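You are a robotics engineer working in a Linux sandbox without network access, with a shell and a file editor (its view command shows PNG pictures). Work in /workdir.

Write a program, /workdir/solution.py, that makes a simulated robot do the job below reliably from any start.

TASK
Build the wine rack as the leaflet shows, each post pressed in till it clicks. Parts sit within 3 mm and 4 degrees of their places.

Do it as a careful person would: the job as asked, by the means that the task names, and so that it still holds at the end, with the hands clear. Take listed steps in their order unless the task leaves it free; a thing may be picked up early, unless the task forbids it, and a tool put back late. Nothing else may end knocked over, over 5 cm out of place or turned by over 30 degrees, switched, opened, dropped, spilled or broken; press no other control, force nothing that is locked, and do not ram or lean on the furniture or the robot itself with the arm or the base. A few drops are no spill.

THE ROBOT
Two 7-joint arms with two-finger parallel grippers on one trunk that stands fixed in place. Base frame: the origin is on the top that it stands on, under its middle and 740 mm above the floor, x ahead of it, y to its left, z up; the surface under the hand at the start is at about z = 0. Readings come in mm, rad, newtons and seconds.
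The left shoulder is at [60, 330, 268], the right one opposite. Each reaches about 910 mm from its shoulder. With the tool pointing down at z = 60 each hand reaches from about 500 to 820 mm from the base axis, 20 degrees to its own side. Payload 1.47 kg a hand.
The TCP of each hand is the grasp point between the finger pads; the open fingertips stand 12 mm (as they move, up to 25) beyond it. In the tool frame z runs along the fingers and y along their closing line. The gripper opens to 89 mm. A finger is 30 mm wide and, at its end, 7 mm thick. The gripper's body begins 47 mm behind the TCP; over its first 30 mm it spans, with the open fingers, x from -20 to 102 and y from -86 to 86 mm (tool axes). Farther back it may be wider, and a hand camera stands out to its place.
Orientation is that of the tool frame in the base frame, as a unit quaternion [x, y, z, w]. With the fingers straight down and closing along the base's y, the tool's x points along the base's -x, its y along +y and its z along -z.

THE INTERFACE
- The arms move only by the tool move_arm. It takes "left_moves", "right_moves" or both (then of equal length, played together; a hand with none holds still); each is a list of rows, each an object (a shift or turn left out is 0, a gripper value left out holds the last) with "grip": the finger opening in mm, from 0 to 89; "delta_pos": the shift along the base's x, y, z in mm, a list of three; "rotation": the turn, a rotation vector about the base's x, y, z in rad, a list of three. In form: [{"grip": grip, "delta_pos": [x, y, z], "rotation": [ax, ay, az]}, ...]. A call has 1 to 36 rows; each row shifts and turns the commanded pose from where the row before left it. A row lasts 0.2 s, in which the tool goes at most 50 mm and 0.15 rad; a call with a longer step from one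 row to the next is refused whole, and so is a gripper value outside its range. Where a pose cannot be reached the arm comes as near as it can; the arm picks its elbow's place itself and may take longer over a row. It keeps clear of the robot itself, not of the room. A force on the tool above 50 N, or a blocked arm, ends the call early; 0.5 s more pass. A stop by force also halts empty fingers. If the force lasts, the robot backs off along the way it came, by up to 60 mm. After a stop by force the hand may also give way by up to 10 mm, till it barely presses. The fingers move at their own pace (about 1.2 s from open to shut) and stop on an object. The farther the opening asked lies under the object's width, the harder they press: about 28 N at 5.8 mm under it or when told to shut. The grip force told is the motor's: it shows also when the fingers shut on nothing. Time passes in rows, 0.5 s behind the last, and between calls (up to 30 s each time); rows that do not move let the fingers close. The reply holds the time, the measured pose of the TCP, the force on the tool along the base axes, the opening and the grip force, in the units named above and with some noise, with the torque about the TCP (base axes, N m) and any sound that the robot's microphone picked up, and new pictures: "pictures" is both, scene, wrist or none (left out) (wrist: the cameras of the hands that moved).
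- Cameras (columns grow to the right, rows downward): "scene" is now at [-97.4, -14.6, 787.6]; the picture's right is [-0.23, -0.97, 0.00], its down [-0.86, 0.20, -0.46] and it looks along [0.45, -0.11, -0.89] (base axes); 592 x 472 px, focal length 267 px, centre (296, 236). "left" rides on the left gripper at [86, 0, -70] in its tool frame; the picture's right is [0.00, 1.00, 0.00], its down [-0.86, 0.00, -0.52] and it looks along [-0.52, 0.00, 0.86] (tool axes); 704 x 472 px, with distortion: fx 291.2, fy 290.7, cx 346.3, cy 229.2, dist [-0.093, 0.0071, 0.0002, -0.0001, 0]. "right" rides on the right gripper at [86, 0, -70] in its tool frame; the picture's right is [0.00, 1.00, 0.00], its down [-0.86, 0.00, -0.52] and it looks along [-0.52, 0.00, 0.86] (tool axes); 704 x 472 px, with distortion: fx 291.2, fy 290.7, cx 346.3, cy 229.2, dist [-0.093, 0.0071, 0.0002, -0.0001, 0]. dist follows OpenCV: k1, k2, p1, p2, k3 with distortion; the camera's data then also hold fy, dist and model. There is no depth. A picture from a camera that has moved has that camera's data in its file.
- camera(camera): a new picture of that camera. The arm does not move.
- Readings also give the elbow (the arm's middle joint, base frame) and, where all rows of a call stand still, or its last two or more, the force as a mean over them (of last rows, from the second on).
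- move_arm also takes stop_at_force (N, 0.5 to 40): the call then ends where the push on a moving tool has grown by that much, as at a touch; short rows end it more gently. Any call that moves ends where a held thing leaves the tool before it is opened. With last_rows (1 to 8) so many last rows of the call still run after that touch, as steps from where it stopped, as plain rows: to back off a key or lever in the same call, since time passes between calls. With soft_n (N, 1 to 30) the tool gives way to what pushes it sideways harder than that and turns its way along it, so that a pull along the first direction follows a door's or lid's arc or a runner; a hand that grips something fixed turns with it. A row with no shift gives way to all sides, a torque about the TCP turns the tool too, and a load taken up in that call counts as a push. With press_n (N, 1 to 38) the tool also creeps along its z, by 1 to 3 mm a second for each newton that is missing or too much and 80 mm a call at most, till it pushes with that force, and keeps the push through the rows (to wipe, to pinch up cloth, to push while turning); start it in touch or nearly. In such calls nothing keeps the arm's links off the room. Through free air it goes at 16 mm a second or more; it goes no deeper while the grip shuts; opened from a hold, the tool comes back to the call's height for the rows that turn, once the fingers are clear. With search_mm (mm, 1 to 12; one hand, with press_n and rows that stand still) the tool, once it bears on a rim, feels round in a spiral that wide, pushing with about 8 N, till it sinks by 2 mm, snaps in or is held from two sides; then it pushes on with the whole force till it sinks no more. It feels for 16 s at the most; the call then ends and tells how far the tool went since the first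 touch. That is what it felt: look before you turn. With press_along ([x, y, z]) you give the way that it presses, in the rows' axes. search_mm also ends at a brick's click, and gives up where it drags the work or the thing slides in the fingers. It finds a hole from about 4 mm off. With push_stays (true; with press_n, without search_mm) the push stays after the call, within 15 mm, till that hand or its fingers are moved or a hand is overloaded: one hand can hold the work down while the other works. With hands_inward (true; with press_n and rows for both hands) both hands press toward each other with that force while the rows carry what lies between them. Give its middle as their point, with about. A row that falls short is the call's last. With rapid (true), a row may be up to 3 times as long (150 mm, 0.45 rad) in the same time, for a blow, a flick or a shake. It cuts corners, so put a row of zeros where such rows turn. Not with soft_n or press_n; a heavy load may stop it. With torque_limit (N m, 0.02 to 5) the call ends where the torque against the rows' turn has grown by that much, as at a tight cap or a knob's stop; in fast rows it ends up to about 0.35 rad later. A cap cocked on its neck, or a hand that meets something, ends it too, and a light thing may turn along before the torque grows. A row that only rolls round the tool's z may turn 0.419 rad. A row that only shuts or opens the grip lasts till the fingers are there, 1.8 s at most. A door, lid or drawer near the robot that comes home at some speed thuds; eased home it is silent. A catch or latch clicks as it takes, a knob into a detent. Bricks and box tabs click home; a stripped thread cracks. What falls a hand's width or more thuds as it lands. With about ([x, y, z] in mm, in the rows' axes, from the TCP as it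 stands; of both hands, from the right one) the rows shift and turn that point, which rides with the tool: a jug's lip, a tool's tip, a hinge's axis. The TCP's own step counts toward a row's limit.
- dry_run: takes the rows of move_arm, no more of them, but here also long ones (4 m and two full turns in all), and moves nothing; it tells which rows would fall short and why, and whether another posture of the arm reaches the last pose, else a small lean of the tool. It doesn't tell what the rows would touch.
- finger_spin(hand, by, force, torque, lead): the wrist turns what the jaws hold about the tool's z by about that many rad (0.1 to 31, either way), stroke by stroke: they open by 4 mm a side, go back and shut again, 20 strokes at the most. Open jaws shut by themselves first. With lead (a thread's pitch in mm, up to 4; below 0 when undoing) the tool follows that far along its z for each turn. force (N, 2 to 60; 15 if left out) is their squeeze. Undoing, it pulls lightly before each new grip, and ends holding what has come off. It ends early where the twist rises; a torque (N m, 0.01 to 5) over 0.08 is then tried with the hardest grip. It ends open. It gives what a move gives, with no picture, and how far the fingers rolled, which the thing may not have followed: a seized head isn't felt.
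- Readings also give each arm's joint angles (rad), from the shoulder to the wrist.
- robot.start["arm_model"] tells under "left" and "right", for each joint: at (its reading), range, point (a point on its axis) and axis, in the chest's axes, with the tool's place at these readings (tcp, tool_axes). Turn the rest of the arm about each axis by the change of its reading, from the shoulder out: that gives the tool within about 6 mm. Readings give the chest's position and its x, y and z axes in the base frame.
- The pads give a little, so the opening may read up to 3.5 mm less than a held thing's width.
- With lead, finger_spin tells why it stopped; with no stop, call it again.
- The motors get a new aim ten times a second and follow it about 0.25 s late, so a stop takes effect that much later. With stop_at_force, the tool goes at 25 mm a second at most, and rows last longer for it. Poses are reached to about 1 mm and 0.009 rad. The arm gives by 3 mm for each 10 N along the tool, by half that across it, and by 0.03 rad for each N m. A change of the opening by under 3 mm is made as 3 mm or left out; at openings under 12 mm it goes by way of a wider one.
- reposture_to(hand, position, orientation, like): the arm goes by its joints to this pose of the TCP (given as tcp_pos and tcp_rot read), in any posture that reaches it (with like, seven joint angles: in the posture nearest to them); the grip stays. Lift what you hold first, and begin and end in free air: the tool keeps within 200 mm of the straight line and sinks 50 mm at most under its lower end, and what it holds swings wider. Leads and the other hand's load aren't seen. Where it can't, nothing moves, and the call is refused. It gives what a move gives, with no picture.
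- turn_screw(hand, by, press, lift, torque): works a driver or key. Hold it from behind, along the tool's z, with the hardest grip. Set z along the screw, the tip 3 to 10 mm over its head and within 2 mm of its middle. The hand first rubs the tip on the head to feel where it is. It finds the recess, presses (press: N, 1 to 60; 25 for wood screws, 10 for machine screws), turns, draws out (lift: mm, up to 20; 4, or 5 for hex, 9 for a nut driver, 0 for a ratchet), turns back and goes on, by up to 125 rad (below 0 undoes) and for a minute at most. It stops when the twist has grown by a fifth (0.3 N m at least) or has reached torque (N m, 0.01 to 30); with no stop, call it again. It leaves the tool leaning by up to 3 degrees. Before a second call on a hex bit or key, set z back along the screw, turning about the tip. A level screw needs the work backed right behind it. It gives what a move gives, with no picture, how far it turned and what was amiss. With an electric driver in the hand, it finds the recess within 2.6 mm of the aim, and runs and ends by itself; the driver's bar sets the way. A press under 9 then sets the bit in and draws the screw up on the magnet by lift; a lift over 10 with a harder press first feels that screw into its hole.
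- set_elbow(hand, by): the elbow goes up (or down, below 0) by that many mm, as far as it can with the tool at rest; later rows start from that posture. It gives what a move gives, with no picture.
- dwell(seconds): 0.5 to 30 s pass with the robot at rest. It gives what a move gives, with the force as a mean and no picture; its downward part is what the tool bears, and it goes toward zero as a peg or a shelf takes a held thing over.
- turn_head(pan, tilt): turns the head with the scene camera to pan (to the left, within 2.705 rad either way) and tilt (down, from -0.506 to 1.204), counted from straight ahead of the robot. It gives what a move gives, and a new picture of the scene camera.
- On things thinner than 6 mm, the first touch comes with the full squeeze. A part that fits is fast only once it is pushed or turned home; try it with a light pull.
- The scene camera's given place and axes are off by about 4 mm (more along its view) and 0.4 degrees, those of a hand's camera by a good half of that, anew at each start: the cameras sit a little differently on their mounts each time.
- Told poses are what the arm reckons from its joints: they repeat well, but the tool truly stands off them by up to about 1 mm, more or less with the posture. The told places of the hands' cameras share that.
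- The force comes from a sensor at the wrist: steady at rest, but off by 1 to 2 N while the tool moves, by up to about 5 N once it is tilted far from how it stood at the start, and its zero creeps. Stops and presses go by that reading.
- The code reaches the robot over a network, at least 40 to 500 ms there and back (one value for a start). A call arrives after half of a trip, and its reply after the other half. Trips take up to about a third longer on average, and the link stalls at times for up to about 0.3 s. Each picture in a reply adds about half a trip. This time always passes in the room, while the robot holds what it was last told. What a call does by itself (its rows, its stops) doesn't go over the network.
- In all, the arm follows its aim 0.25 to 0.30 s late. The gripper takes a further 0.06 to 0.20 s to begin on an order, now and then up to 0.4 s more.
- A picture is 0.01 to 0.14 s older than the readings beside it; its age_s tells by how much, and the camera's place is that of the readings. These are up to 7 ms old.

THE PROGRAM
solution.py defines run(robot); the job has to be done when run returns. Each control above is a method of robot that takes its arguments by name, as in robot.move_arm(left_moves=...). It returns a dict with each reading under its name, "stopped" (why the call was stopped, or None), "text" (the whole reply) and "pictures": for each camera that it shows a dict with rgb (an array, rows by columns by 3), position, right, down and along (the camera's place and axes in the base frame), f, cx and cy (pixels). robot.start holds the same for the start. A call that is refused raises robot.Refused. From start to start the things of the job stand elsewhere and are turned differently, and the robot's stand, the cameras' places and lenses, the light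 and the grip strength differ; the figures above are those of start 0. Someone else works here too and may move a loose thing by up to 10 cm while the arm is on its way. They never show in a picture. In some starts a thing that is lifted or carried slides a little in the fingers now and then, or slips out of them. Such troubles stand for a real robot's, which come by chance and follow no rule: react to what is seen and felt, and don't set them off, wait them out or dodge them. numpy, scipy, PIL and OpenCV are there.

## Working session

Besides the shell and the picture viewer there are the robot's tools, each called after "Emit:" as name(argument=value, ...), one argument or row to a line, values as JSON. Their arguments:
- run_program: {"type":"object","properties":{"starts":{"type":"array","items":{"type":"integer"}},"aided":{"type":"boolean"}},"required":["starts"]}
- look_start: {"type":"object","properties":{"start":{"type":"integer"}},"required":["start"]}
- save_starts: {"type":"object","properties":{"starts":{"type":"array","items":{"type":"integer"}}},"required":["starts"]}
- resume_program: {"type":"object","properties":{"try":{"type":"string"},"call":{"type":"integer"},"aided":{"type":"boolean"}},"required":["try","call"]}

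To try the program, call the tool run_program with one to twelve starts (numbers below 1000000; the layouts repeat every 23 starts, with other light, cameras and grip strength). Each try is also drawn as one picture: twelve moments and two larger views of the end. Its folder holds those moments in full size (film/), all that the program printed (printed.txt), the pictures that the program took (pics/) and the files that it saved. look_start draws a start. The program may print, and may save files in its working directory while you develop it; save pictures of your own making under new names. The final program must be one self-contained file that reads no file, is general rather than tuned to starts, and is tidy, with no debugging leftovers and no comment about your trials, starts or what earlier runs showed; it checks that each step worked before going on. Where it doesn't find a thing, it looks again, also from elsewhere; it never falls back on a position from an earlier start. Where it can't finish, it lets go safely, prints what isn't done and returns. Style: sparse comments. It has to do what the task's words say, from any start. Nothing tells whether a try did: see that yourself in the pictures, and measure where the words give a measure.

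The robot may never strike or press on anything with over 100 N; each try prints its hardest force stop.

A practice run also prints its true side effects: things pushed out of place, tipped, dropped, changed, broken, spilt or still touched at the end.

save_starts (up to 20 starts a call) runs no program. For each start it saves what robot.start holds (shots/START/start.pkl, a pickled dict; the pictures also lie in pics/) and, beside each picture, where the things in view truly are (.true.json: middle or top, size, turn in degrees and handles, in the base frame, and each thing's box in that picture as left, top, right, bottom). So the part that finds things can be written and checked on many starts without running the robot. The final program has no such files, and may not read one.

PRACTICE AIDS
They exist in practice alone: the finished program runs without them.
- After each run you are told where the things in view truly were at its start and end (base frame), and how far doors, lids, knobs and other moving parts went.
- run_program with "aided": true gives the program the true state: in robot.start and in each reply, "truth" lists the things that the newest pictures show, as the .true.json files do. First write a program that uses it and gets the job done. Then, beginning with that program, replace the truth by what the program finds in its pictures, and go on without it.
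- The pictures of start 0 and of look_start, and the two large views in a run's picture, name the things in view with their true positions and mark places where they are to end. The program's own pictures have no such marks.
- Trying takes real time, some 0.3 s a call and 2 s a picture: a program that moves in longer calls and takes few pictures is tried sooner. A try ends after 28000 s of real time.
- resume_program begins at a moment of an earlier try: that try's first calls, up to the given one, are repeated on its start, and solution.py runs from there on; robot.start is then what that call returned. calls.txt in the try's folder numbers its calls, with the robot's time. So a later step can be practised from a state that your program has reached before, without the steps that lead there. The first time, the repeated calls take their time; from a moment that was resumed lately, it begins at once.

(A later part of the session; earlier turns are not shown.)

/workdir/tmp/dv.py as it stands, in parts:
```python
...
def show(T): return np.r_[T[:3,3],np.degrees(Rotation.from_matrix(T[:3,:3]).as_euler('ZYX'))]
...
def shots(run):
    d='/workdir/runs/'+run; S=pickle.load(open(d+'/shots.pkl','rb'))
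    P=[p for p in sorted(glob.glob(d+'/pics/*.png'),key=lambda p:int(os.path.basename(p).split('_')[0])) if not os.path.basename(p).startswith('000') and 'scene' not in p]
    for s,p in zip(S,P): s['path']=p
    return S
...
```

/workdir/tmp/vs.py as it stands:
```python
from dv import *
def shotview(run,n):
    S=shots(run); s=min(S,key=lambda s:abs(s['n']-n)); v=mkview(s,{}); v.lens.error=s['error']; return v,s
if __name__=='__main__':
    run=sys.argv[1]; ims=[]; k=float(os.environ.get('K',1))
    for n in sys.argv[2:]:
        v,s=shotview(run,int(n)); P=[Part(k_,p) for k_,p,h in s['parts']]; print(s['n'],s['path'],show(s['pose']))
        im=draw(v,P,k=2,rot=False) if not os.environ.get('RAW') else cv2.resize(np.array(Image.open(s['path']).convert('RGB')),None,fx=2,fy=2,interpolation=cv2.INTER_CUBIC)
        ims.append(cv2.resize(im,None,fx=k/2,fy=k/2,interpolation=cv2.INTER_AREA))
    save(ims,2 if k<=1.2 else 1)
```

```bash
cd /workdir/tmp && K=1 python vs.py 023_start110 427 431 433 441 && python - <<'E'
from dv import *
S=shots('023_start110')
for s in S:
    if s['n'] in (422,427,431,433,441,458,468,475):
        print(s['n'], show(s['pose']))
        for t in s['truth'] or []:
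            if 'rail' in t.get('name','') or 'base' in t.get('name',''):
                print('    ',{k:v for k,v in t.items() if k in('name','middle','top','size','turn','turn_deg','tilt')})
E
```

```text
427 /workdir/runs/023_start110/pics/471_right.png [ 169.3  -456.6   145.9     6.87   30.08  179.95]
431 /workdir/runs/023_start110/pics/475_right.png [ 266.9   -73.3   320.7  -178.54   30.13  179.68]
433 /workdir/runs/023_start110/pics/477_right.png [ 271.3   -73.    277.7  -178.01   36.61 -179.82]
441 /workdir/runs/023_start110/pics/486_left.png [ 250.8  -135.8   391.3   180.     -5.73  180.  ]
422 [ 169.5  -456.6    73.9     7.22   30.08  179.92]
     {'name': 'wine rack base', 'size': [270.0, 176.0, 36.0], 'tilt': 0}
     {'name': 'neck rail', 'size': [250.0, 22.0, 36.0], 'tilt': 0}
     {'name': 'bottle rail', 'size': [250.0, 22.0, 36.0], 'tilt': 0}
     {'name': 'neck rail', 'size': [250.0, 22.0, 36.0], 'tilt': 0}
     {'name': 'bottle rail', 'size': [250.0, 22.0, 36.0], 'tilt': 0}
     {'name': 'neck rail', 'size': [250.0, 22.0, 36.0], 'tilt': 0}
     {'name': 'bottle rail', 'size': [250.0, 22.0, 36.0], 'tilt': 0}
427 [ 169.3  -456.6   145.9     6.87   30.08  179.95]
     {'name': 'wine rack base', 'size': [270.0, 176.0, 36.0], 'tilt': 0}
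     {'name': 'neck rail', 'size': [250.0, 22.0, 36.0], 'tilt': 0}
     {'name': 'bottle rail', 'size': [250.0, 22.0, 36.0], 'tilt': 0}
     {'name': 'neck rail', 'size': [250.0, 22.0, 36.0], 'tilt': 0}
     {'name': 'bottle rail', 'size': [250.0, 22.0, 36.0], 'tilt': 0}
     {'name': 'neck rail', 'size': [250.0, 22.0, 36.0], 'tilt': 0}
     {'name': 'bottle rail', 'size': [250.0, 22.0, 36.0], 'tilt': 1}
431 [ 266.9   -73.3   320.7  -178.54   30.13  179.68]
     {'name': 'wine rack base', 'size': [270.0, 176.0, 36.0], 'tilt': 0}
     {'name': 'neck rail', 'size': [250.0, 22.0, 36.0], 'tilt': 0}
     {'name': 'bottle rail', 'size': [250.0, 22.0, 36.0], 'tilt': 0}
     {'name': 'neck rail', 'size': [250.0, 22.0, 36.0], 'tilt': 0}
     {'name': 'bottle rail', 'size': [250.0, 22.0, 36.0], 'tilt': 0}
     {'name': 'neck rail', 'size': [250.0, 22.0, 36.0], 'tilt': 0}
     {'name': 'bottle rail', 'size': [250.0, 22.0, 36.0], 'tilt': 3}
433 [ 271.3   -73.    277.7  -178.01   36.61 -179.82]
     {'name': 'wine rack base', 'size': [270.0, 176.0, 36.0], 'tilt': 0}
     {'name': 'neck rail', 'size': [250.0, 22.0, 36.0], 'tilt': 0}
     {'name': 'bottle rail', 'size': [250.0, 22.0, 36.0], 'tilt': 0}
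     {'name': 'neck rail', 'size': [250.0, 22.0, 36.0], 'tilt': 0}
     {'name': 'bottle rail', 'size': [250.0, 22.0, 36.0], 'tilt': 0}
     {'name': 'neck rail', 'size': [250.0, 22.0, 36.0], 'tilt': 0}
     {'name': 'bottle rail', 'size': [250.0, 22.0, 36.0], 'tilt': 0}
441 [ 250.8  -135.8   391.3   180.     -5.73  180.  ]
     {'name': 'wine rack base', 'size': [270.0, 176.0, 36.0], 'tilt': 0}
     {'name': 'neck rail', 'size': [250.0, 22.0, 36.0], 'tilt': 0}
     {'name': 'bottle rail', 'size': [250.0, 22.0, 36.0], 'tilt': 0}
     {'name': 'neck rail', 'size': [250.0, 22.0, 36.0], 'tilt': 0}
     {'name': 'bottle rail', 'size': [250.0, 22.0, 36.0], 'tilt': 0}
     {'name': 'neck rail', 'size': [250.0, 22.0, 36.0], 'tilt': 0}
     {'name': 'bottle rail', 'size': [250.0, 22.0, 36.0], 'tilt': 46}
458 [ 250.4  -119.4   279.    157.34    5.91  179.75]
     {'name': 'wine rack base', 'size': [270.0, 176.0, 36.0], 'tilt': 0}
     {'name': 'neck rail', 'size': [250.0, 22.0, 36.0], 'tilt': 0}
     {'name': 'bottle rail', 'size': [250.0, 22.0, 36.0], 'tilt': 0}
     {'name': 'neck rail', 'size': [250.0, 22.0, 36.0], 'tilt': 0}
     {'name': 'bottle rail', 'size': [250.0, 22.0, 36.0], 'tilt': 0}
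     {'name': 'neck rail', 'size': [250.0, 22.0, 36.0], 'tilt': 0}
     {'name': 'bottle rail', 'size': [250.0, 22.0, 36.0], 'tilt': 90}
468 [ 560.2  -127.8   278.6   157.14    5.87 -179.9 ]
     {'name': 'wine rack base', 'size': [270.0, 176.0, 36.0], 'tilt': 0}
     {'name': 'neck rail', 'size': [250.0, 22.0, 36.0], 'tilt': 0}
     {'name': 'bottle rail', 'size': [250.0, 22.0, 36.0], 'tilt': 0}
     {'name': 'neck rail', 'size': [250.0, 22.0, 36.0], 'tilt': 0}
     {'name': 'bottle rail', 'size': [250.0, 22.0, 36.0], 'tilt': 0}
     {'name': 'neck rail', 'size': [250.0, 22.0, 36.0], 'tilt': 0}
     {'name': 'bottle rail', 'size': [250.0, 22.0, 36.0], 'tilt': 90}
475 [ 621.6  -102.2   278.8    67.21    6.01  179.86]
     {'name': 'wine rack base', 'size': [270.0, 176.0, 36.0], 'tilt': 0}
     {'name': 'neck rail', 'size': [250.0, 22.0, 36.0], 'tilt': 0}
     {'name': 'bottle rail', 'size': [250.0, 22.0, 36.0], 'tilt': 0}
     {'name': 'neck rail', 'size': [250.0, 22.0, 36.0], 'tilt': 0}
     {'name': 'bottle rail', 'size': [250.0, 22.0, 36.0], 'tilt': 0}
     {'name': 'neck rail', 'size': [250.0, 22.0, 36.0], 'tilt': 0}
     {'name': 'bottle rail', 'size': [250.0, 22.0, 36.0], 'tilt': 90}
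```

View /workdir/tmp/m.png

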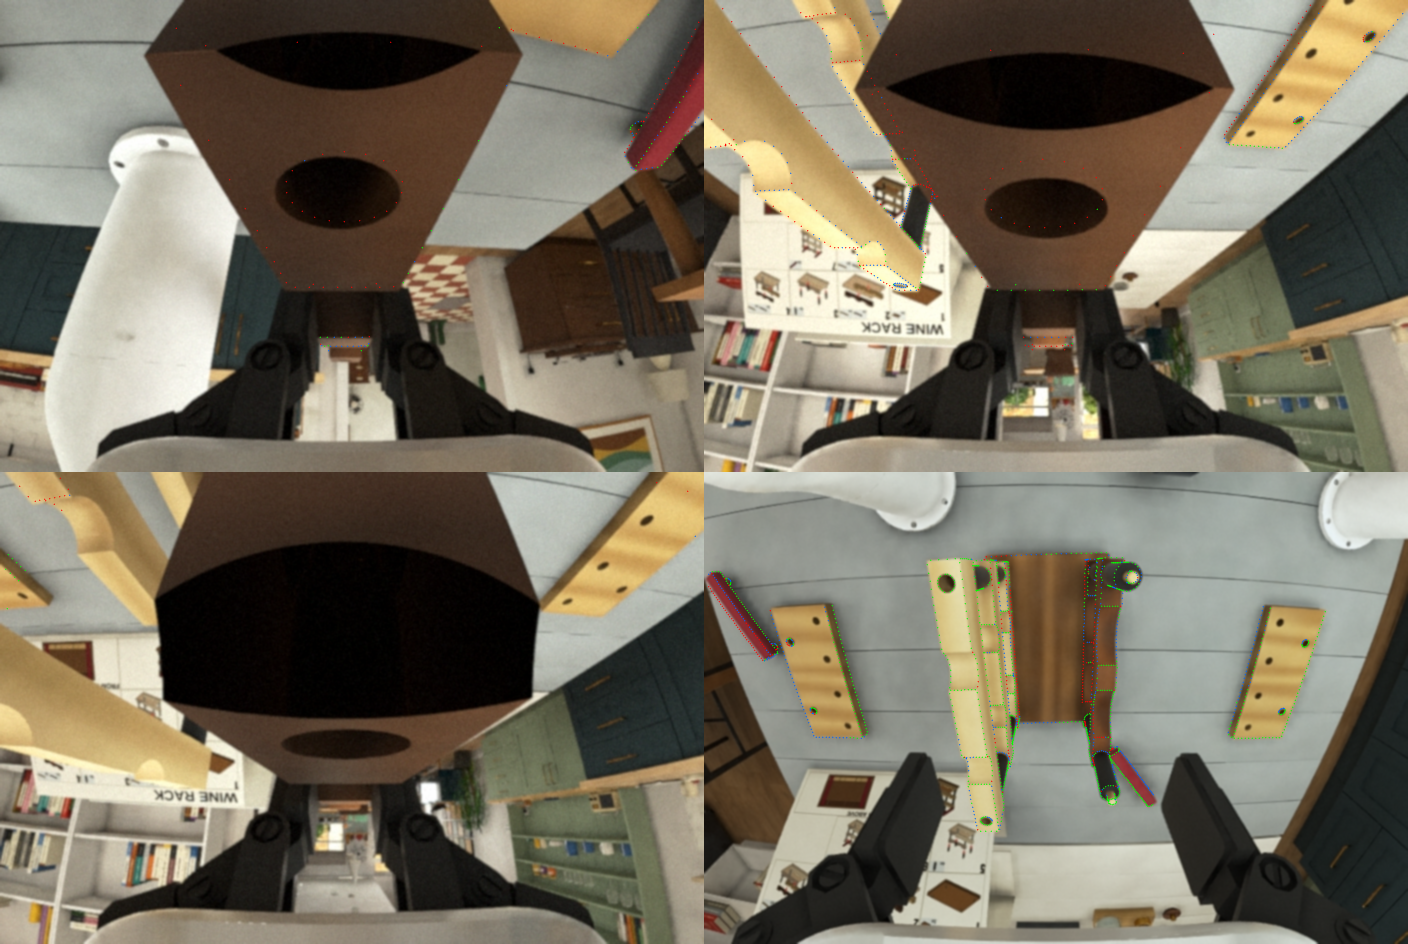

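```bash
cd /workdir/tmp && K=1 python vs.py 023_start110 468 471 473 475; cat ../src/c_search.py
```

```text
468 /workdir/runs/023_start110/pics/525_right.png [ 560.2  -127.8   278.6   157.14    5.87 -179.9 ]
471 /workdir/runs/023_start110/pics/528_right.png [ 622.2  -190.1   279.2   -67.13    5.88  179.95]
473 /workdir/runs/023_start110/pics/530_right.png [ 641.8  -162.5   391.7   -22.75   -5.64  179.85]
475 /workdir/runs/023_start110/pics/533_right.png [ 621.6  -102.2   278.8    67.21    6.01  179.86]
from c_vision import *  # DEV


# ---------------------------------------------------------------- searching by colour

ANYWHERE = np.array([[-3000.0, -3000.0], [3000.0, 3000.0]])
RAILS = ("neck rail", "bottle rail")


class Cloud:
    """The colours that some views show at the cells of a block of space."""

    CELL = 5.0

    def __init__(self, views, low, high, solids=NO_SOLIDS, table=ANYWHERE):
        axes = [np.arange(a, b + 1, self.CELL) for a, b in zip(low, high)]
        self.low, self.shape, self.points = np.array(low, float), [len(axis) for axis in axes], lattice(*axes)
        self.labels = np.array([view.labels_at(self.points, solids, table) for view in views])
        self.seen = (self.labels != UNSEEN).sum(0)

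    def votes(self, colour):
        return (self.labels == LABEL[colour]).sum(0)

    def evidence(self, colour):
        share = (self.votes(colour) - self.votes("table")) / np.maximum(self.seen, 2)
        return ndimage.gaussian_filter(np.maximum(share, 0).reshape(self.shape), 0.7, mode="nearest")

    def erase(self, colour, pose, half):
        within = (np.abs(apply(inverse(pose), self.points)) < half).all(1)
        self.labels[within & (self.labels == LABEL[colour])] = OTHER

    def best_place(self, colour, core, halo, attitudes, heights, random):
        """The pose that has most of the colour at its core points and least at its halo points."""
        field = np.pad(self.evidence(colour), 1)
        offsets = np.concatenate([core, halo])
        weights = np.r_[np.full(len(core), 1 / len(core)), np.full(len(halo), -0.5 / max(len(halo), 1))]

        def scores(centres, rots, order):
            cells = (centres[:, None] + offsets @ np.swapaxes(rots, -1, -2) - self.low) / self.CELL + 1
            return ndimage.map_coordinates(field, np.moveaxis(cells, -1, 0), order=order, prefilter=False) @ weights

        z = self.points[:, 2]
        seeds = self.points[(field[1:-1, 1:-1, 1:-1].ravel() > 0.25) & (z >= heights[0]) & (z <= heights[1])]
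        if not len(seeds):
            return None, 0.0
        seeds = random.permutation(seeds)[:int(6e6 / len(attitudes) / len(offsets))]
        table = np.array([scores(seeds, rot, 0) for rot in attitudes])
        attitude, seed = np.unravel_index(table.argmax(), table.shape)
        pose, level = frame(seeds[seed], attitudes[attitude]), np.allclose(attitudes[:, 2, 2], 1)
        for size in (1, 1, 0.6, 0.4, 0.25):
            twists = size * random.normal(size=(300, 6)) * ([7, 7, 0, 0, 0, 0.05] if level else [6, 6, 4, 0.07, 0.07, 0.07])
            found = scores(pose[:3, 3] + twists[:, :3], rotvec(twists[:, 3:]) @ pose[:3, :3], 1)
            pose = twisted(pose, twists[np.argsort(-found)[:12]].mean(0))
        return pose, found.max()


def attitudes(yaws, tilts=(0,)):
    """Rotations of the x axis to so many headings at each of these tilts (degrees)."""
    return Rotation.from_euler("ZY", [(yaw * 360 / yaws, tilt) for tilt in tilts for yaw in range(yaws)
                                      if tilt or yaw < yaws / 2], degrees=True).as_matrix()


def footprint(length, width):
    """Points inside a flat rectangle and points round it."""
    xs, ys = np.linspace(-1, 1, 11) * (length / 2 - 5), np.linspace(-1, 1, 1 + int(width / 30)) * max(width / 2 - 11, 0)
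    sides = lattice(xs[1::2], np.array(SIGNS) * (width / 2 + 9), [0])
    return lattice(xs, ys, [0]), np.concatenate([sides, lattice(np.array(SIGNS) * (length / 2 + 8), ys, [0])])


def resting_poses(kind, axis):
    """How a part whose length runs along the x axis of `axis` may rest on the table or in a holder."""
    flat = frame(axis[:3, 3] * [1, 1, 0], rotvec(EZ * heading(axis)))
    if kind == "base":
        return [flat @ frame(18 * EZ)]
    if kind == "holder":
        return [flat @ turn(EZ, a) @ frame([0, -28, 9]) for a in (0, np.pi)]
    if kind == "post" and abs(axis[2, 0]) > 0.7:
        return [frame(flat[:3, 3] + 51 * EZ)]
    if kind == "post":
        return [flat @ frame(11 * EZ) @ turn(EY, s * np.pi / 2) for s in SIGNS]
    height, off = (16, 7) if kind == "top bar" else (18, 0)
    return ([flat @ frame(height * EZ) @ turn(EX, a) for a in (0, np.pi)]
            + [flat @ frame(11 * EZ) @ turn(EX, s * np.pi / 2) @ frame(-off * EZ) for s in SIGNS])


def leaning_poses(kind, axis):
    if kind == "post":
        return [axis @ turn(EY, s * np.pi / 2) for s in SIGNS]
    return [axis @ turn(EX, k * np.pi / 4) @ frame(-7 * EZ * (kind == "top bar")) for k in range(8)]


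LOOSE = stiffness(12, 0.25)
NEARLY_FLAT = stiffness([20, 20, 3], [0.01, 0.01, 0.3])
WIDE_REACH = (9.0, 5.0, 3.0, 1.5)


def best_views(views, pose, solids, count=5):
    spots = apply(pose, np.vstack([np.eye(3), -np.eye(3)]) * [50, 12, 20])
    worth = [view.sees(spots, [solids]).mean() / np.linalg.norm(view.pose[:3, 3] - pose[:3, 3]) for view in views]
    return [views[i] for i in np.argsort(worth)[::-1][:count] if worth[i] > 0]


def locate(kind, cloud, random, leaning=False):
    """Takes the likeliest patch for this kind of part out of the cloud, as a frame with x along its length."""
    shape = SHAPES[kind]
    length, width = (POST_BODY, WIDTH) if kind == "post" else 2 * shape.half[:2]
    if kind == "post":
        turns, heights = attitudes(24, (0, 20, 40, 65, 90)), (5, 300)
    elif leaning and width < 30:
        turns, heights = attitudes(60, (0, 6, 13, 22, 35)), (5, 300)
    else:
        turns, heights = attitudes(72), (10, 25) if kind == "top bar" else (15, 15)
    axis, score = cloud.best_place(shape.colour, *footprint(length, width), turns, heights, random)
    if score < 0.15:
        return None
    cloud.erase(shape.colour, axis, [length / 2 + 8, width / 2 + 5, 22])
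    return axis


def credit(shape, fit, views, solids):
    """How well the views bear out a fit, by its edges and by its colour."""
    return min(fit.support, 1.5 * tint(shape, fit.pose, views, solids))


def fit_sliding(shape, pose, views, solids, prior):
    """A fit that is also tried some way along the part's length, where few edges tell its place."""
    first = Fit(shape, pose, views, solids, prior, WIDE_REACH)
    along = first.pose[:3, shape.half.argmax()]
    return max([first] + [Fit(shape, shifted(first.pose, way * along), views, solids, prior) for way in (-18, -9, 9, 18)],
               key=lambda fit: fit.support - 0.02 * (fit is not first))


def identify(kind, axis, views, solids, leaning=False):
    """The best fit among the ways that such a part can lie along this axis, and its credit."""
    shape, views = SHAPES[kind], best_views(views, axis, solids)
    trials = [(pose, NEARLY_FLAT if kind == "top bar" else ON_TABLE) for pose in resting_poses(kind, axis)]
    if leaning and kind != "base":
        trials += [(pose, LOOSE) for pose in leaning_poses(kind, axis)]

    def merit(fit):
        return fit.support - 0.03 * (fit.prior is LOOSE) - 0.03 * max(sunk(shape, fit.pose, solids) - 3, 0)

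    fits = [Fit(shape, pose, views, solids, prior, WIDE_REACH) for pose, prior in trials]
    first = np.array([f.support for f in fits])  # DEV
    fits = [fit_sliding(shape, fit.pose, views, solids, fit.prior) for fit in sorted(fits, key=merit)[-3:]]
    best = max(fits, key=merit)
    report("   identify", kind, show(axis), show(best.pose), first, np.array([f.support for f in fits]), len(views), tint(shape, best.pose, views, solids))  # DEV
    return best, credit(shape, best, views, solids)


def find_table(ground):
    """The table's corners (low, high) from a cloud of the plane z = 0."""
    grey = (ground.votes("table") > ground.seen / 3).reshape(ground.shape[:2])
    patches, _ = ndimage.label(ndimage.binary_opening(grey, iterations=2))
    sizes = np.bincount(patches.ravel())
    grey = (patches > 0) & (sizes[patches] > 0.05 * sizes[1:].max())
    spans = [np.flatnonzero(grey.sum(1 - axis) > 25)[[0, -1]] for axis in (0, 1)]
    return ground.low[:2] + ground.CELL * np.array(spans).T


def find_leaflet(ground, table, random):
    """The rough pose of the leaflet's board, which leans back from its foot, or None."""
    ground.labels[:, ground.points[:, 0] > table[1, 0] - 10] = OTHER
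    across = np.linspace(-205, 205, 15)
    core = np.concatenate([lattice([0, 8], across, [0]), lattice([40, 80], [-205, 205], [0])])
    halo = np.concatenate([lattice([-14], across, [0]), lattice([0, 40, 80], [-225, 225], [0])])
    turns = Rotation.from_rotvec(np.outer(np.linspace(-0.8, 0.8, 33), EZ)).as_matrix()
    foot, score = ground.best_place("cream", core, halo, turns, (0, 0), random)
    report("   leaflet", show(foot), score)  # DEV
    return foot @ frame(-7 * EX) @ turn(EY, 0.5) if score > 0.15 else None


def leaflet_solids(pose, views=(), screens=NO_SOLIDS):
    """The space that the leaflet takes up, with a margin that is slim if the views show its edges well."""
    if pose is None:
        return NO_SOLIDS
    fit = Fit(LEAFLET, pose, views, screens, stiffness([20, 20, 0.1], [0.002, 0.02, 0.1]), WIDE_REACH)
    report("   leaflet", show(fit.pose), fit.support)  # DEV
    pose, margin = (fit.pose, [2, 8, 0]) if fit.support > 0.55 else (pose, [8, 14, 0])
    return placed(pose, grown(LEAFLET.solids, margin))
```

View /workdir/tmp/m.png

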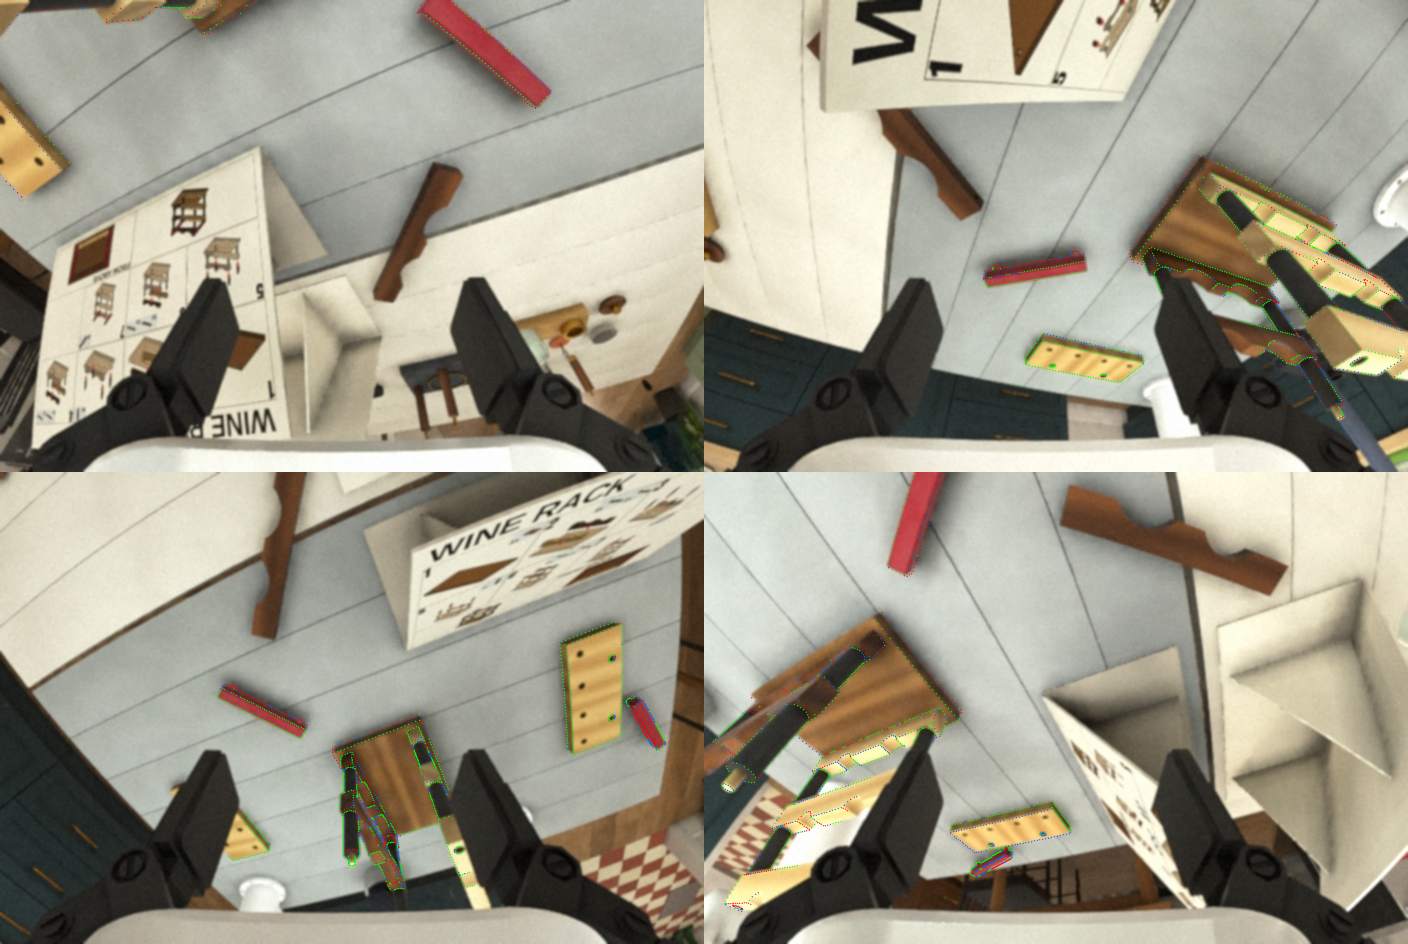

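```bash
cd /workdir && cat src/c_vision.py
```

```text
from b_shapes import *  # DEV


# ---------------------------------------------------------------- pictures

COLOURS = {"table": [(-0.65, 0, 0), (0.15, 0, 0)],
           "cream": [(-0.2, 0.07, 0.09), (0.45, 0.05, 0.05)],
           "base": [(-0.65, 0.37, 0.45), (-0.05, 0.32, 0.44)],
           "pine": [(-0.7, 0.23, 0.36), (0, 0.2, 0.36), (0.4, 0.07, 0.21)],
           "ochre": [(-0.6, 0.27, 0.48), (0.1, 0.24, 0.45)],
           "walnut": [(-1.7, 0.31, 0.22), (-0.6, 0.43, 0.37)],
           "black": [(-1.6, 0.14, 0.15), (-1.9, 0.03, 0.02), (-1.0, 0.05, 0.04)],
           "red": [(-1.3, 0.8, -0.06), (-0.5, 1.0, -0.13)]}
UNSEEN, OTHER = -2, -1
LABEL = {name: number for number, name in enumerate(COLOURS)}


def tones(rgb, white):
    """Log brightness, red over green and green over blue, relative to the table's colour."""
    return np.log(rgb / white + 0.04) @ np.array([[1 / 3, 1, 0], [1 / 3, -1, 1], [1 / 3, 0, -1]])


def colour_labels(rgb, white):
    tone = tones(rgb.reshape(-1, 3), white)
    misses = []
    for name, corners in COLOURS.items():
        spread = np.array([0.3, 0.12, 0.07] if name == "red" else [0.2, 0.035, 0.05])
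        samples = np.concatenate([np.linspace(a, b, 4) for a, b in zip(corners, corners[1:])]) / spread
        scaled = tone / spread
        misses.append(((samples ** 2).sum(1) - 2 * scaled @ samples.T).min(1) + (scaled ** 2).sum(1))
    return np.where(np.min(misses, 0) < 9, np.argmin(misses, 0), OTHER).astype(np.int8).reshape(rgb.shape[:-1])


def lattice(xs, ys, zs):
    return np.stack(np.meshgrid(xs, ys, zs, indexing="ij"), -1).reshape(-1, 3).astype(float)


TABLE_SPOTS = lattice(np.arange(0, 700, 16), np.arange(-480, 480, 16), [0])


def first_hits(eye, points, solids):
    """At what share of the way from the eye to each point a solid is met; 1 if none is."""
    if not len(solids) or not len(points):
        return np.ones(len(points))
    middle = points.mean(0)
    ray, radius = middle - eye, np.linalg.norm(points - middle, axis=1).max()
    t = np.clip((solids[:, 0] - eye) @ ray / (ray @ ray), 0, 1)
    off = np.linalg.norm(solids[:, 0] - eye - t[:, None] * ray, axis=1)
    solids = solids[off < radius + np.linalg.norm(solids[:, 4], axis=1)]
    axes, half = solids[:, 1:4], solids[:, None, 4]
    origin = np.einsum("kij,kj->ki", axes, eye - solids[:, 0])[:, None]
    way = (points - eye) @ np.swapaxes(axes, 1, 2)
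    way[np.abs(way) < 1e-9] = 1e-9
    a, b = (-half - origin) / way, (half - origin) / way
    enter, leave = np.minimum(a, b).max(-1), np.maximum(a, b).min(-1)
    rod = solids[:, 5, 0] > 0
    o, w = origin[rod, :, :2], way[rod, :, :2]
    ww, ow = (w * w).sum(-1), (o * w).sum(-1)
    root = np.sqrt(np.maximum(ow ** 2 - ww * ((o * o).sum(-1) - half[rod, :, 0] ** 2), 0))
    enter[rod], leave[rod] = np.maximum(enter[rod], (-ow - root) / ww), np.minimum(leave[rod], (-ow + root) / ww)
    return np.where((enter < leave) & (leave > 0), enter, 1).min(0, initial=1)


class Lens:
    """What is learnt about one hand camera: where it sits on the tool and how far off that is told."""

    def __init__(self):
        self.mount, self.count, self.error, self.white = np.eye(4), 0, np.eye(4), None

    def note(self, mount):
        self.count += 1
        self.mount = blend(self.mount, mount, 1 / self.count)


class View:
    def __init__(self, picture, lens, tool, opening):
        axes = np.array([picture["right"], picture["down"], picture["along"]]).T
        self.told = frame(picture["position"], Rotation.from_matrix(axes).as_matrix())
        self.lens = lens
        lens.note(inverse(tool) @ self.told)
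        self.tool = self.told @ inverse(lens.mount)
        self.focal = np.array([picture["f"], picture.get("fy", picture["f"])])
        self.centre = np.array([picture["cx"], picture["cy"]])
        self.dist = np.array(picture.get("dist", np.zeros(5)), float)
        self.image = cv2.GaussianBlur(np.asarray(picture["rgb"], np.float32), (0, 0), 0.7)
        self.size = np.array(self.image.shape[1::-1])
        self.fingers = placed(self.tool, gripper_solids(opening)[:11])
        self.blockers = np.zeros((0, 6, 3))

    @property
    def pose(self):
        return self.told @ self.lens.error

    def pixels(self, local):
        depth = np.maximum(local[..., 2], 1.0)
        x, y = np.clip(local[..., 0] / depth, -2, 2), np.clip(local[..., 1] / depth, -2, 2)
        k1, k2, p1, p2, k3 = self.dist
        r2 = x * x + y * y
        scale = 1 + r2 * (k1 + r2 * (k2 + r2 * k3))
        return np.stack([x * scale + 2 * p1 * x * y + p2 * (r2 + 2 * x * x),
                         y * scale + p1 * (r2 + 2 * y * y) + 2 * p2 * x * y], -1) * self.focal + self.centre

    def project(self, points):
        return self.pixels(apply(inverse(self.pose), points))

    def inside(self, pixels, margin=4):
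        return ((pixels > margin) & (pixels < self.size - 1 - margin)).all(-1)

    def sees(self, points, solids=()):
        seen = self.inside(self.project(points))
        blockers = np.concatenate([grown(self.fingers, 1.0), self.blockers, *solids])
        seen[seen] = first_hits(self.pose[:3, 3], points[seen], blockers) >= 1
        return seen

    def sample(self, pixels):
        grid = pixels.astype(np.float32)
        return cv2.remap(self.image, grid[..., 0], grid[..., 1], cv2.INTER_LINEAR, borderMode=cv2.BORDER_REPLICATE)

    def colours_at(self, points):
        return self.sample(self.project(points)[None])[0] if len(points) else np.zeros((0, 3))

    def table_colours(self):
        return self.colours_at(TABLE_SPOTS[self.sees(TABLE_SPOTS)])

    def white(self):
        """The table's colour at this picture's exposure."""
        tone = tones(self.table_colours(), self.lens.white)
        level = tone[(np.abs(tone[:, 1:]) < 0.025).all(1) & (tone[:, 0] > -0.7), 0]
        return self.lens.white * (np.exp(np.percentile(level, 60)) - 0.04 if len(level) > 15 else 1)

    def labels(self):
        return colour_labels(self.image[::2, ::2], self.white)

    def labels_at(self, points, solids, table):
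        """The colour shown at each point, leaving out what the solids hide and what lies beside the table."""
        eye, cell = self.pose[:3, 3], 4
        grid = lattice(*(np.arange(cell / 2, size, cell) for size in self.size), [0])[:, None, :2]
        flat = cv2.undistortPoints((grid - self.centre) / self.focal, np.eye(3), self.dist)[:, 0]
        rays = unit(np.c_[flat, np.ones(len(flat))]) @ self.pose[:3, :3].T
        solids = np.concatenate([self.fingers, self.blockers, solids])
        depth = np.concatenate([2000 * first_hits(eye, eye + 2000 * some, solids) for some in np.array_split(rays, 24)])
        ground = eye + rays * eye[2] / np.maximum(-rays[:, 2:], 1e-6)
        beside = ((ground[:, :2] < table[0]) | (ground[:, :2] > table[1])).any(1)
        shape = (-1, len(np.arange(cell / 2, self.size[1], cell)))
        depth = cv2.erode(depth.reshape(shape), np.ones((3, 3)))
        local = apply(inverse(self.pose), points)
        pixels = self.pixels(local)
        seen = np.flatnonzero(self.inside(pixels))
        u, v = pixels[seen].T
        coarse = (u / cell).astype(int), (v / cell).astype(int)
        shown = self.labels[(v / 2 + 0.5).astype(int), (u / 2 + 0.5).astype(int)]
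        masked = (np.linalg.norm(local[seen], axis=1) > depth[coarse]) | beside.reshape(shape)[coarse] & (shown != LABEL["red"])
        labels = np.full(len(points), UNSEEN, np.int8)
        labels[seen] = np.where(masked, UNSEEN, shown)
        return labels


# ---------------------------------------------------------------- fitting shapes to edges

def outline(view, shape, pose, others):
    """Points (part frame) of the edges that this view should show, with tangents and weights."""
    eye = apply(inverse(pose), view.pose[:3, 3])
    points, tangents, face_a, face_b, weights = np.moveaxis(shape.edges, 1, 0)
    sight = unit(eye - points)
    facing = np.stack([(face_a * sight).sum(1), (face_b * sight).sum(1)])
    blurred = (np.abs(facing.min(0) - 0.06) < 0.06) & (np.linalg.norm(eye - points, axis=1) > 120)
    keep = (facing.max(0) > 0.1) & ~blurred
    points, tangents, weights = [points[keep]], [tangents[keep]], [weights[keep, 0]]
    toward = (eye - shape.sides[:, :3]) * [1, 1, 0]
    ratio = shape.sides[:, 3:4] / np.maximum(np.linalg.norm(toward, axis=1, keepdims=True), 1e-6)
    keep = ratio[:, 0] < 0.5
    sides, toward, ratio = shape.sides[keep], unit(toward[keep]), ratio[keep]
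    for s in SIGNS:
        points.append(sides[:, :3] + sides[:, 3:4] * (ratio * toward + s * np.sqrt(1 - ratio ** 2) * np.cross(EZ, toward)))
        tangents.append(np.tile(EZ, (len(sides), 1)))
        weights.append(sides[:, 4])
    points, tangents, weights = np.concatenate(points), np.concatenate(tangents), np.concatenate(weights)
    own = placed(pose, grown(shape.solids, -0.9))
    seen = view.sees(apply(pose, points), [own, others])
    return points[seen], tangents[seen], weights[seen]


class Matches:
    """The picture's edges nearest to a shape's outline, searched across the outline."""

    def __init__(self, view, shape, pose, others, reach_mm, least_px=2.0):
        self.view = view
        self.points, tangents, self.weights = outline(view, shape, pose, others)
        self.expected = self.weights.copy()
        self.pixels = self.normals = np.zeros((0, 2))
        if not len(self.points):
            return
        to_camera = inverse(view.pose) @ pose
        local = apply(to_camera, self.points)
        pixels = view.pixels(local)
        along = unit(view.pixels(apply(to_camera, self.points + 0.2 * tangents)) - pixels)
        self.normals = along[:, ::-1] * [1, -1]
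        reach = np.clip(reach_mm * view.focal[0] / np.linalg.norm(local, axis=1), least_px, 30)[:, None]
        steps = np.arange(-np.ceil(reach.max()) - 2, np.ceil(reach.max()) + 2.1, 0.5)
        across = pixels[:, None] + steps[:, None] * self.normals[:, None]
        profile = sum(view.sample(across + k * along[:, None]) for k in (-1.2, 0, 1.2)) / 3
        change, steps = profile[:, 4:] - profile[:, :-4], steps[2:-2]
        level = cv2.blur(profile.mean(-1), (9, 1))[:, 2:-2] + 30
        slope = np.sqrt((change ** 2).mean(-1) + 3 * change.var(-1))
        strength = slope / level
        peak = np.zeros(slope.shape, bool)
        peak[:, 1:-1] = (slope[:, 1:-1] >= slope[:, 2:]) & (slope[:, 1:-1] > slope[:, :-2])
        score = peak * (np.abs(steps) <= reach) * np.minimum(strength, 0.25) * np.exp(-0.7 * (steps / reach) ** 2)
        rows, best = np.arange(len(score)), np.clip(score.argmax(1), 1, len(steps) - 2)
        a, b, c = slope[rows, best - 1], slope[rows, best], slope[rows, best + 1]
        offset = steps[best] + 0.25 * np.clip((a - c) / np.minimum(a - 2 * b + c, -1e-6), -1, 1)
        self.pixels = pixels + offset[:, None] * self.normals
        self.weights = self.weights * (score[rows, best] > 0) * np.clip((strength[rows, best] - 0.025) / 0.06, 0, 1)

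    def linearise(self, pose):
        """Misfits (px) and their slopes for a twist of the part (base axes, about its middle) and of the lens."""
        camera = self.view.pose
        world = apply(pose, self.points)
        local = apply(inverse(camera), world)
        pixels = self.view.pixels(local)
        misfit = ((pixels - self.pixels) * self.normals).sum(1)
        slope = np.stack([((self.view.pixels(local + 0.1 * e) - pixels) * self.normals).sum(1) * 10 for e in np.eye(3)], 1)
        in_base = slope @ camera[:3, :3].T
        return misfit, np.hstack([in_base, np.cross(world - pose[:3, 3], in_base)]), -np.hstack([slope, np.cross(local, slope)])

    def trust(self, misfit, scale):
        return self.weights / (1 + (misfit / scale) ** 2) ** 2


def twisted(pose, twist):
    turned = Rotation.from_rotvec(twist[3:]) * Rotation.from_matrix(pose[:3, :3])
    return frame(pose[:3, 3] + twist[:3], turned.as_matrix())


def stiffness(shift, spin, axes=np.eye(3)):
    """Prior on a twist: standard deviations (mm, rad) along the given axes."""
    sigma = np.concatenate([np.broadcast_to(shift, 3), np.broadcast_to(spin, 3)])
    basis = np.kron(np.eye(2), axes)
    return basis @ np.diag(sigma ** -2.0) @ basis.T


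ON_TABLE = stiffness([20, 20, 0.02], [2e-4, 2e-4, 0.3])
NO_SOLIDS = np.zeros((0, 6, 3))


class Part:
    """A thing of the job. `prior` tells which ways it is free to have moved, `catches` whether posts click into it."""

    def __init__(self, kind, pose, prior=ON_TABLE):
        self.kind, self.shape, self.pose, self.prior = kind, SHAPES[kind], pose, prior
        self.first_seen, self.catches = pose[:3, 3], None

    @property
    def solids(self):
        return placed(self.pose, self.shape.solids)

    @property
    def position(self):
        return self.pose[:3, 3]


class Fit:
    """A shape's pose refined against some views; `support` is the share of its outline that they show."""

    def __init__(self, shape, pose, views, others=NO_SOLIDS, prior=ON_TABLE, reach=(6.0, 3.0, 1.0)):
        self.pose, self.prior = pose, prior
        for reach_mm in reach:
            matches = [Matches(view, shape, self.pose, others, reach_mm) for view in views]
            matches = [m for m in matches if len(m.points)]
            for scale in (0.8 + reach_mm, 0.8 + reach_mm / 2, 0.7 + reach_mm / 4):
                self.information = prior.copy()
                pull = prior @ np.concatenate(step_between(pose, self.pose))
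                for match in matches:
                    misfit, slope, _ = match.linearise(self.pose)
                    weighted = slope.T * match.trust(misfit, scale)
                    self.information += weighted @ slope
                    pull += weighted @ misfit
                self.pose = twisted(self.pose, -np.linalg.solve(self.information, pull))
        self.seen = sum(match.expected.sum() for match in matches)
        found = sum(match.trust(match.linearise(self.pose)[0], 1.8).sum() for match in matches)
        self.support = found / max(self.seen, 1.0)


def calibrate(parts, views, solids_besides):
    """Refines the parts' poses and the hand cameras' errors together."""
    lenses = list({id(view.lens): view.lens for view in views}.values())
    starts = [part.pose for part in parts]
    priors = [part.prior for part in parts] + [stiffness(3.0, 0.006)] * len(lenses)
    size = 6 * (len(parts) + len(lenses))
    for reach_mm in (7.0, 5.0, 3.0, 2.0, 1.0):
        matches = [(i, Matches(view, part.shape, part.pose, others, reach_mm))
                   for i, (part, others) in enumerate(zip(parts, map(solids_besides, parts))) for view in views]
        for scale in (0.8 + reach_mm, 0.8 + reach_mm / 2, 0.6 + reach_mm / 4):
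            information, pull = np.zeros((size, size)), np.zeros(size)
            offsets = [step_between(start, part.pose) for start, part in zip(starts, parts)]
            offsets += [step_between(np.eye(4), lens.error) for lens in lenses]
            for i, (prior, offset) in enumerate(zip(priors, offsets)):
                information[6 * i:6 * i + 6, 6 * i:6 * i + 6] = prior
                pull[6 * i:6 * i + 6] = prior @ np.concatenate(offset)
            for i, match in matches:
                if len(match.points):
                    misfit, of_part, of_lens = match.linearise(parts[i].pose)
                    j = len(parts) + lenses.index(match.view.lens)
                    index = np.r_[6 * i:6 * i + 6, 6 * j:6 * j + 6]
                    slope = np.hstack([of_part, of_lens])
                    weighted = slope.T * match.trust(misfit, scale)
                    information[np.ix_(index, index)] += weighted @ slope
                    pull[index] += weighted @ misfit
            step = -np.linalg.solve(information, pull).reshape(-1, 6)
            for part, twist in zip(parts, step):
                part.pose = twisted(part.pose, twist)
            for lens, twist in zip(lenses, step[len(parts):]):
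                lens.error = lens.error @ twisted(np.eye(4), twist)


def tint(shape, pose, views, others):
    """The share of the shape's visible faces that show its colour."""
    points, normals = apply(pose, shape.skin[:, 0] - 2 * shape.skin[:, 1]), shape.skin[:, 1] @ pose[:3, :3].T
    own, labels = placed(pose, grown(shape.solids, -1)), [np.zeros(0, np.int8)]
    for view in views:
        seen = (unit(view.pose[:3, 3] - points) * normals).sum(1) > 0.4
        seen[seen] = view.sees(points[seen] + 3 * normals[seen], [own, others])
        labels.append(colour_labels(view.colours_at(points[seen]), view.white))
    labels = np.concatenate(labels)
    return ((labels == LABEL[shape.colour]).sum() + 0.5) / (len(labels) + 1)
```

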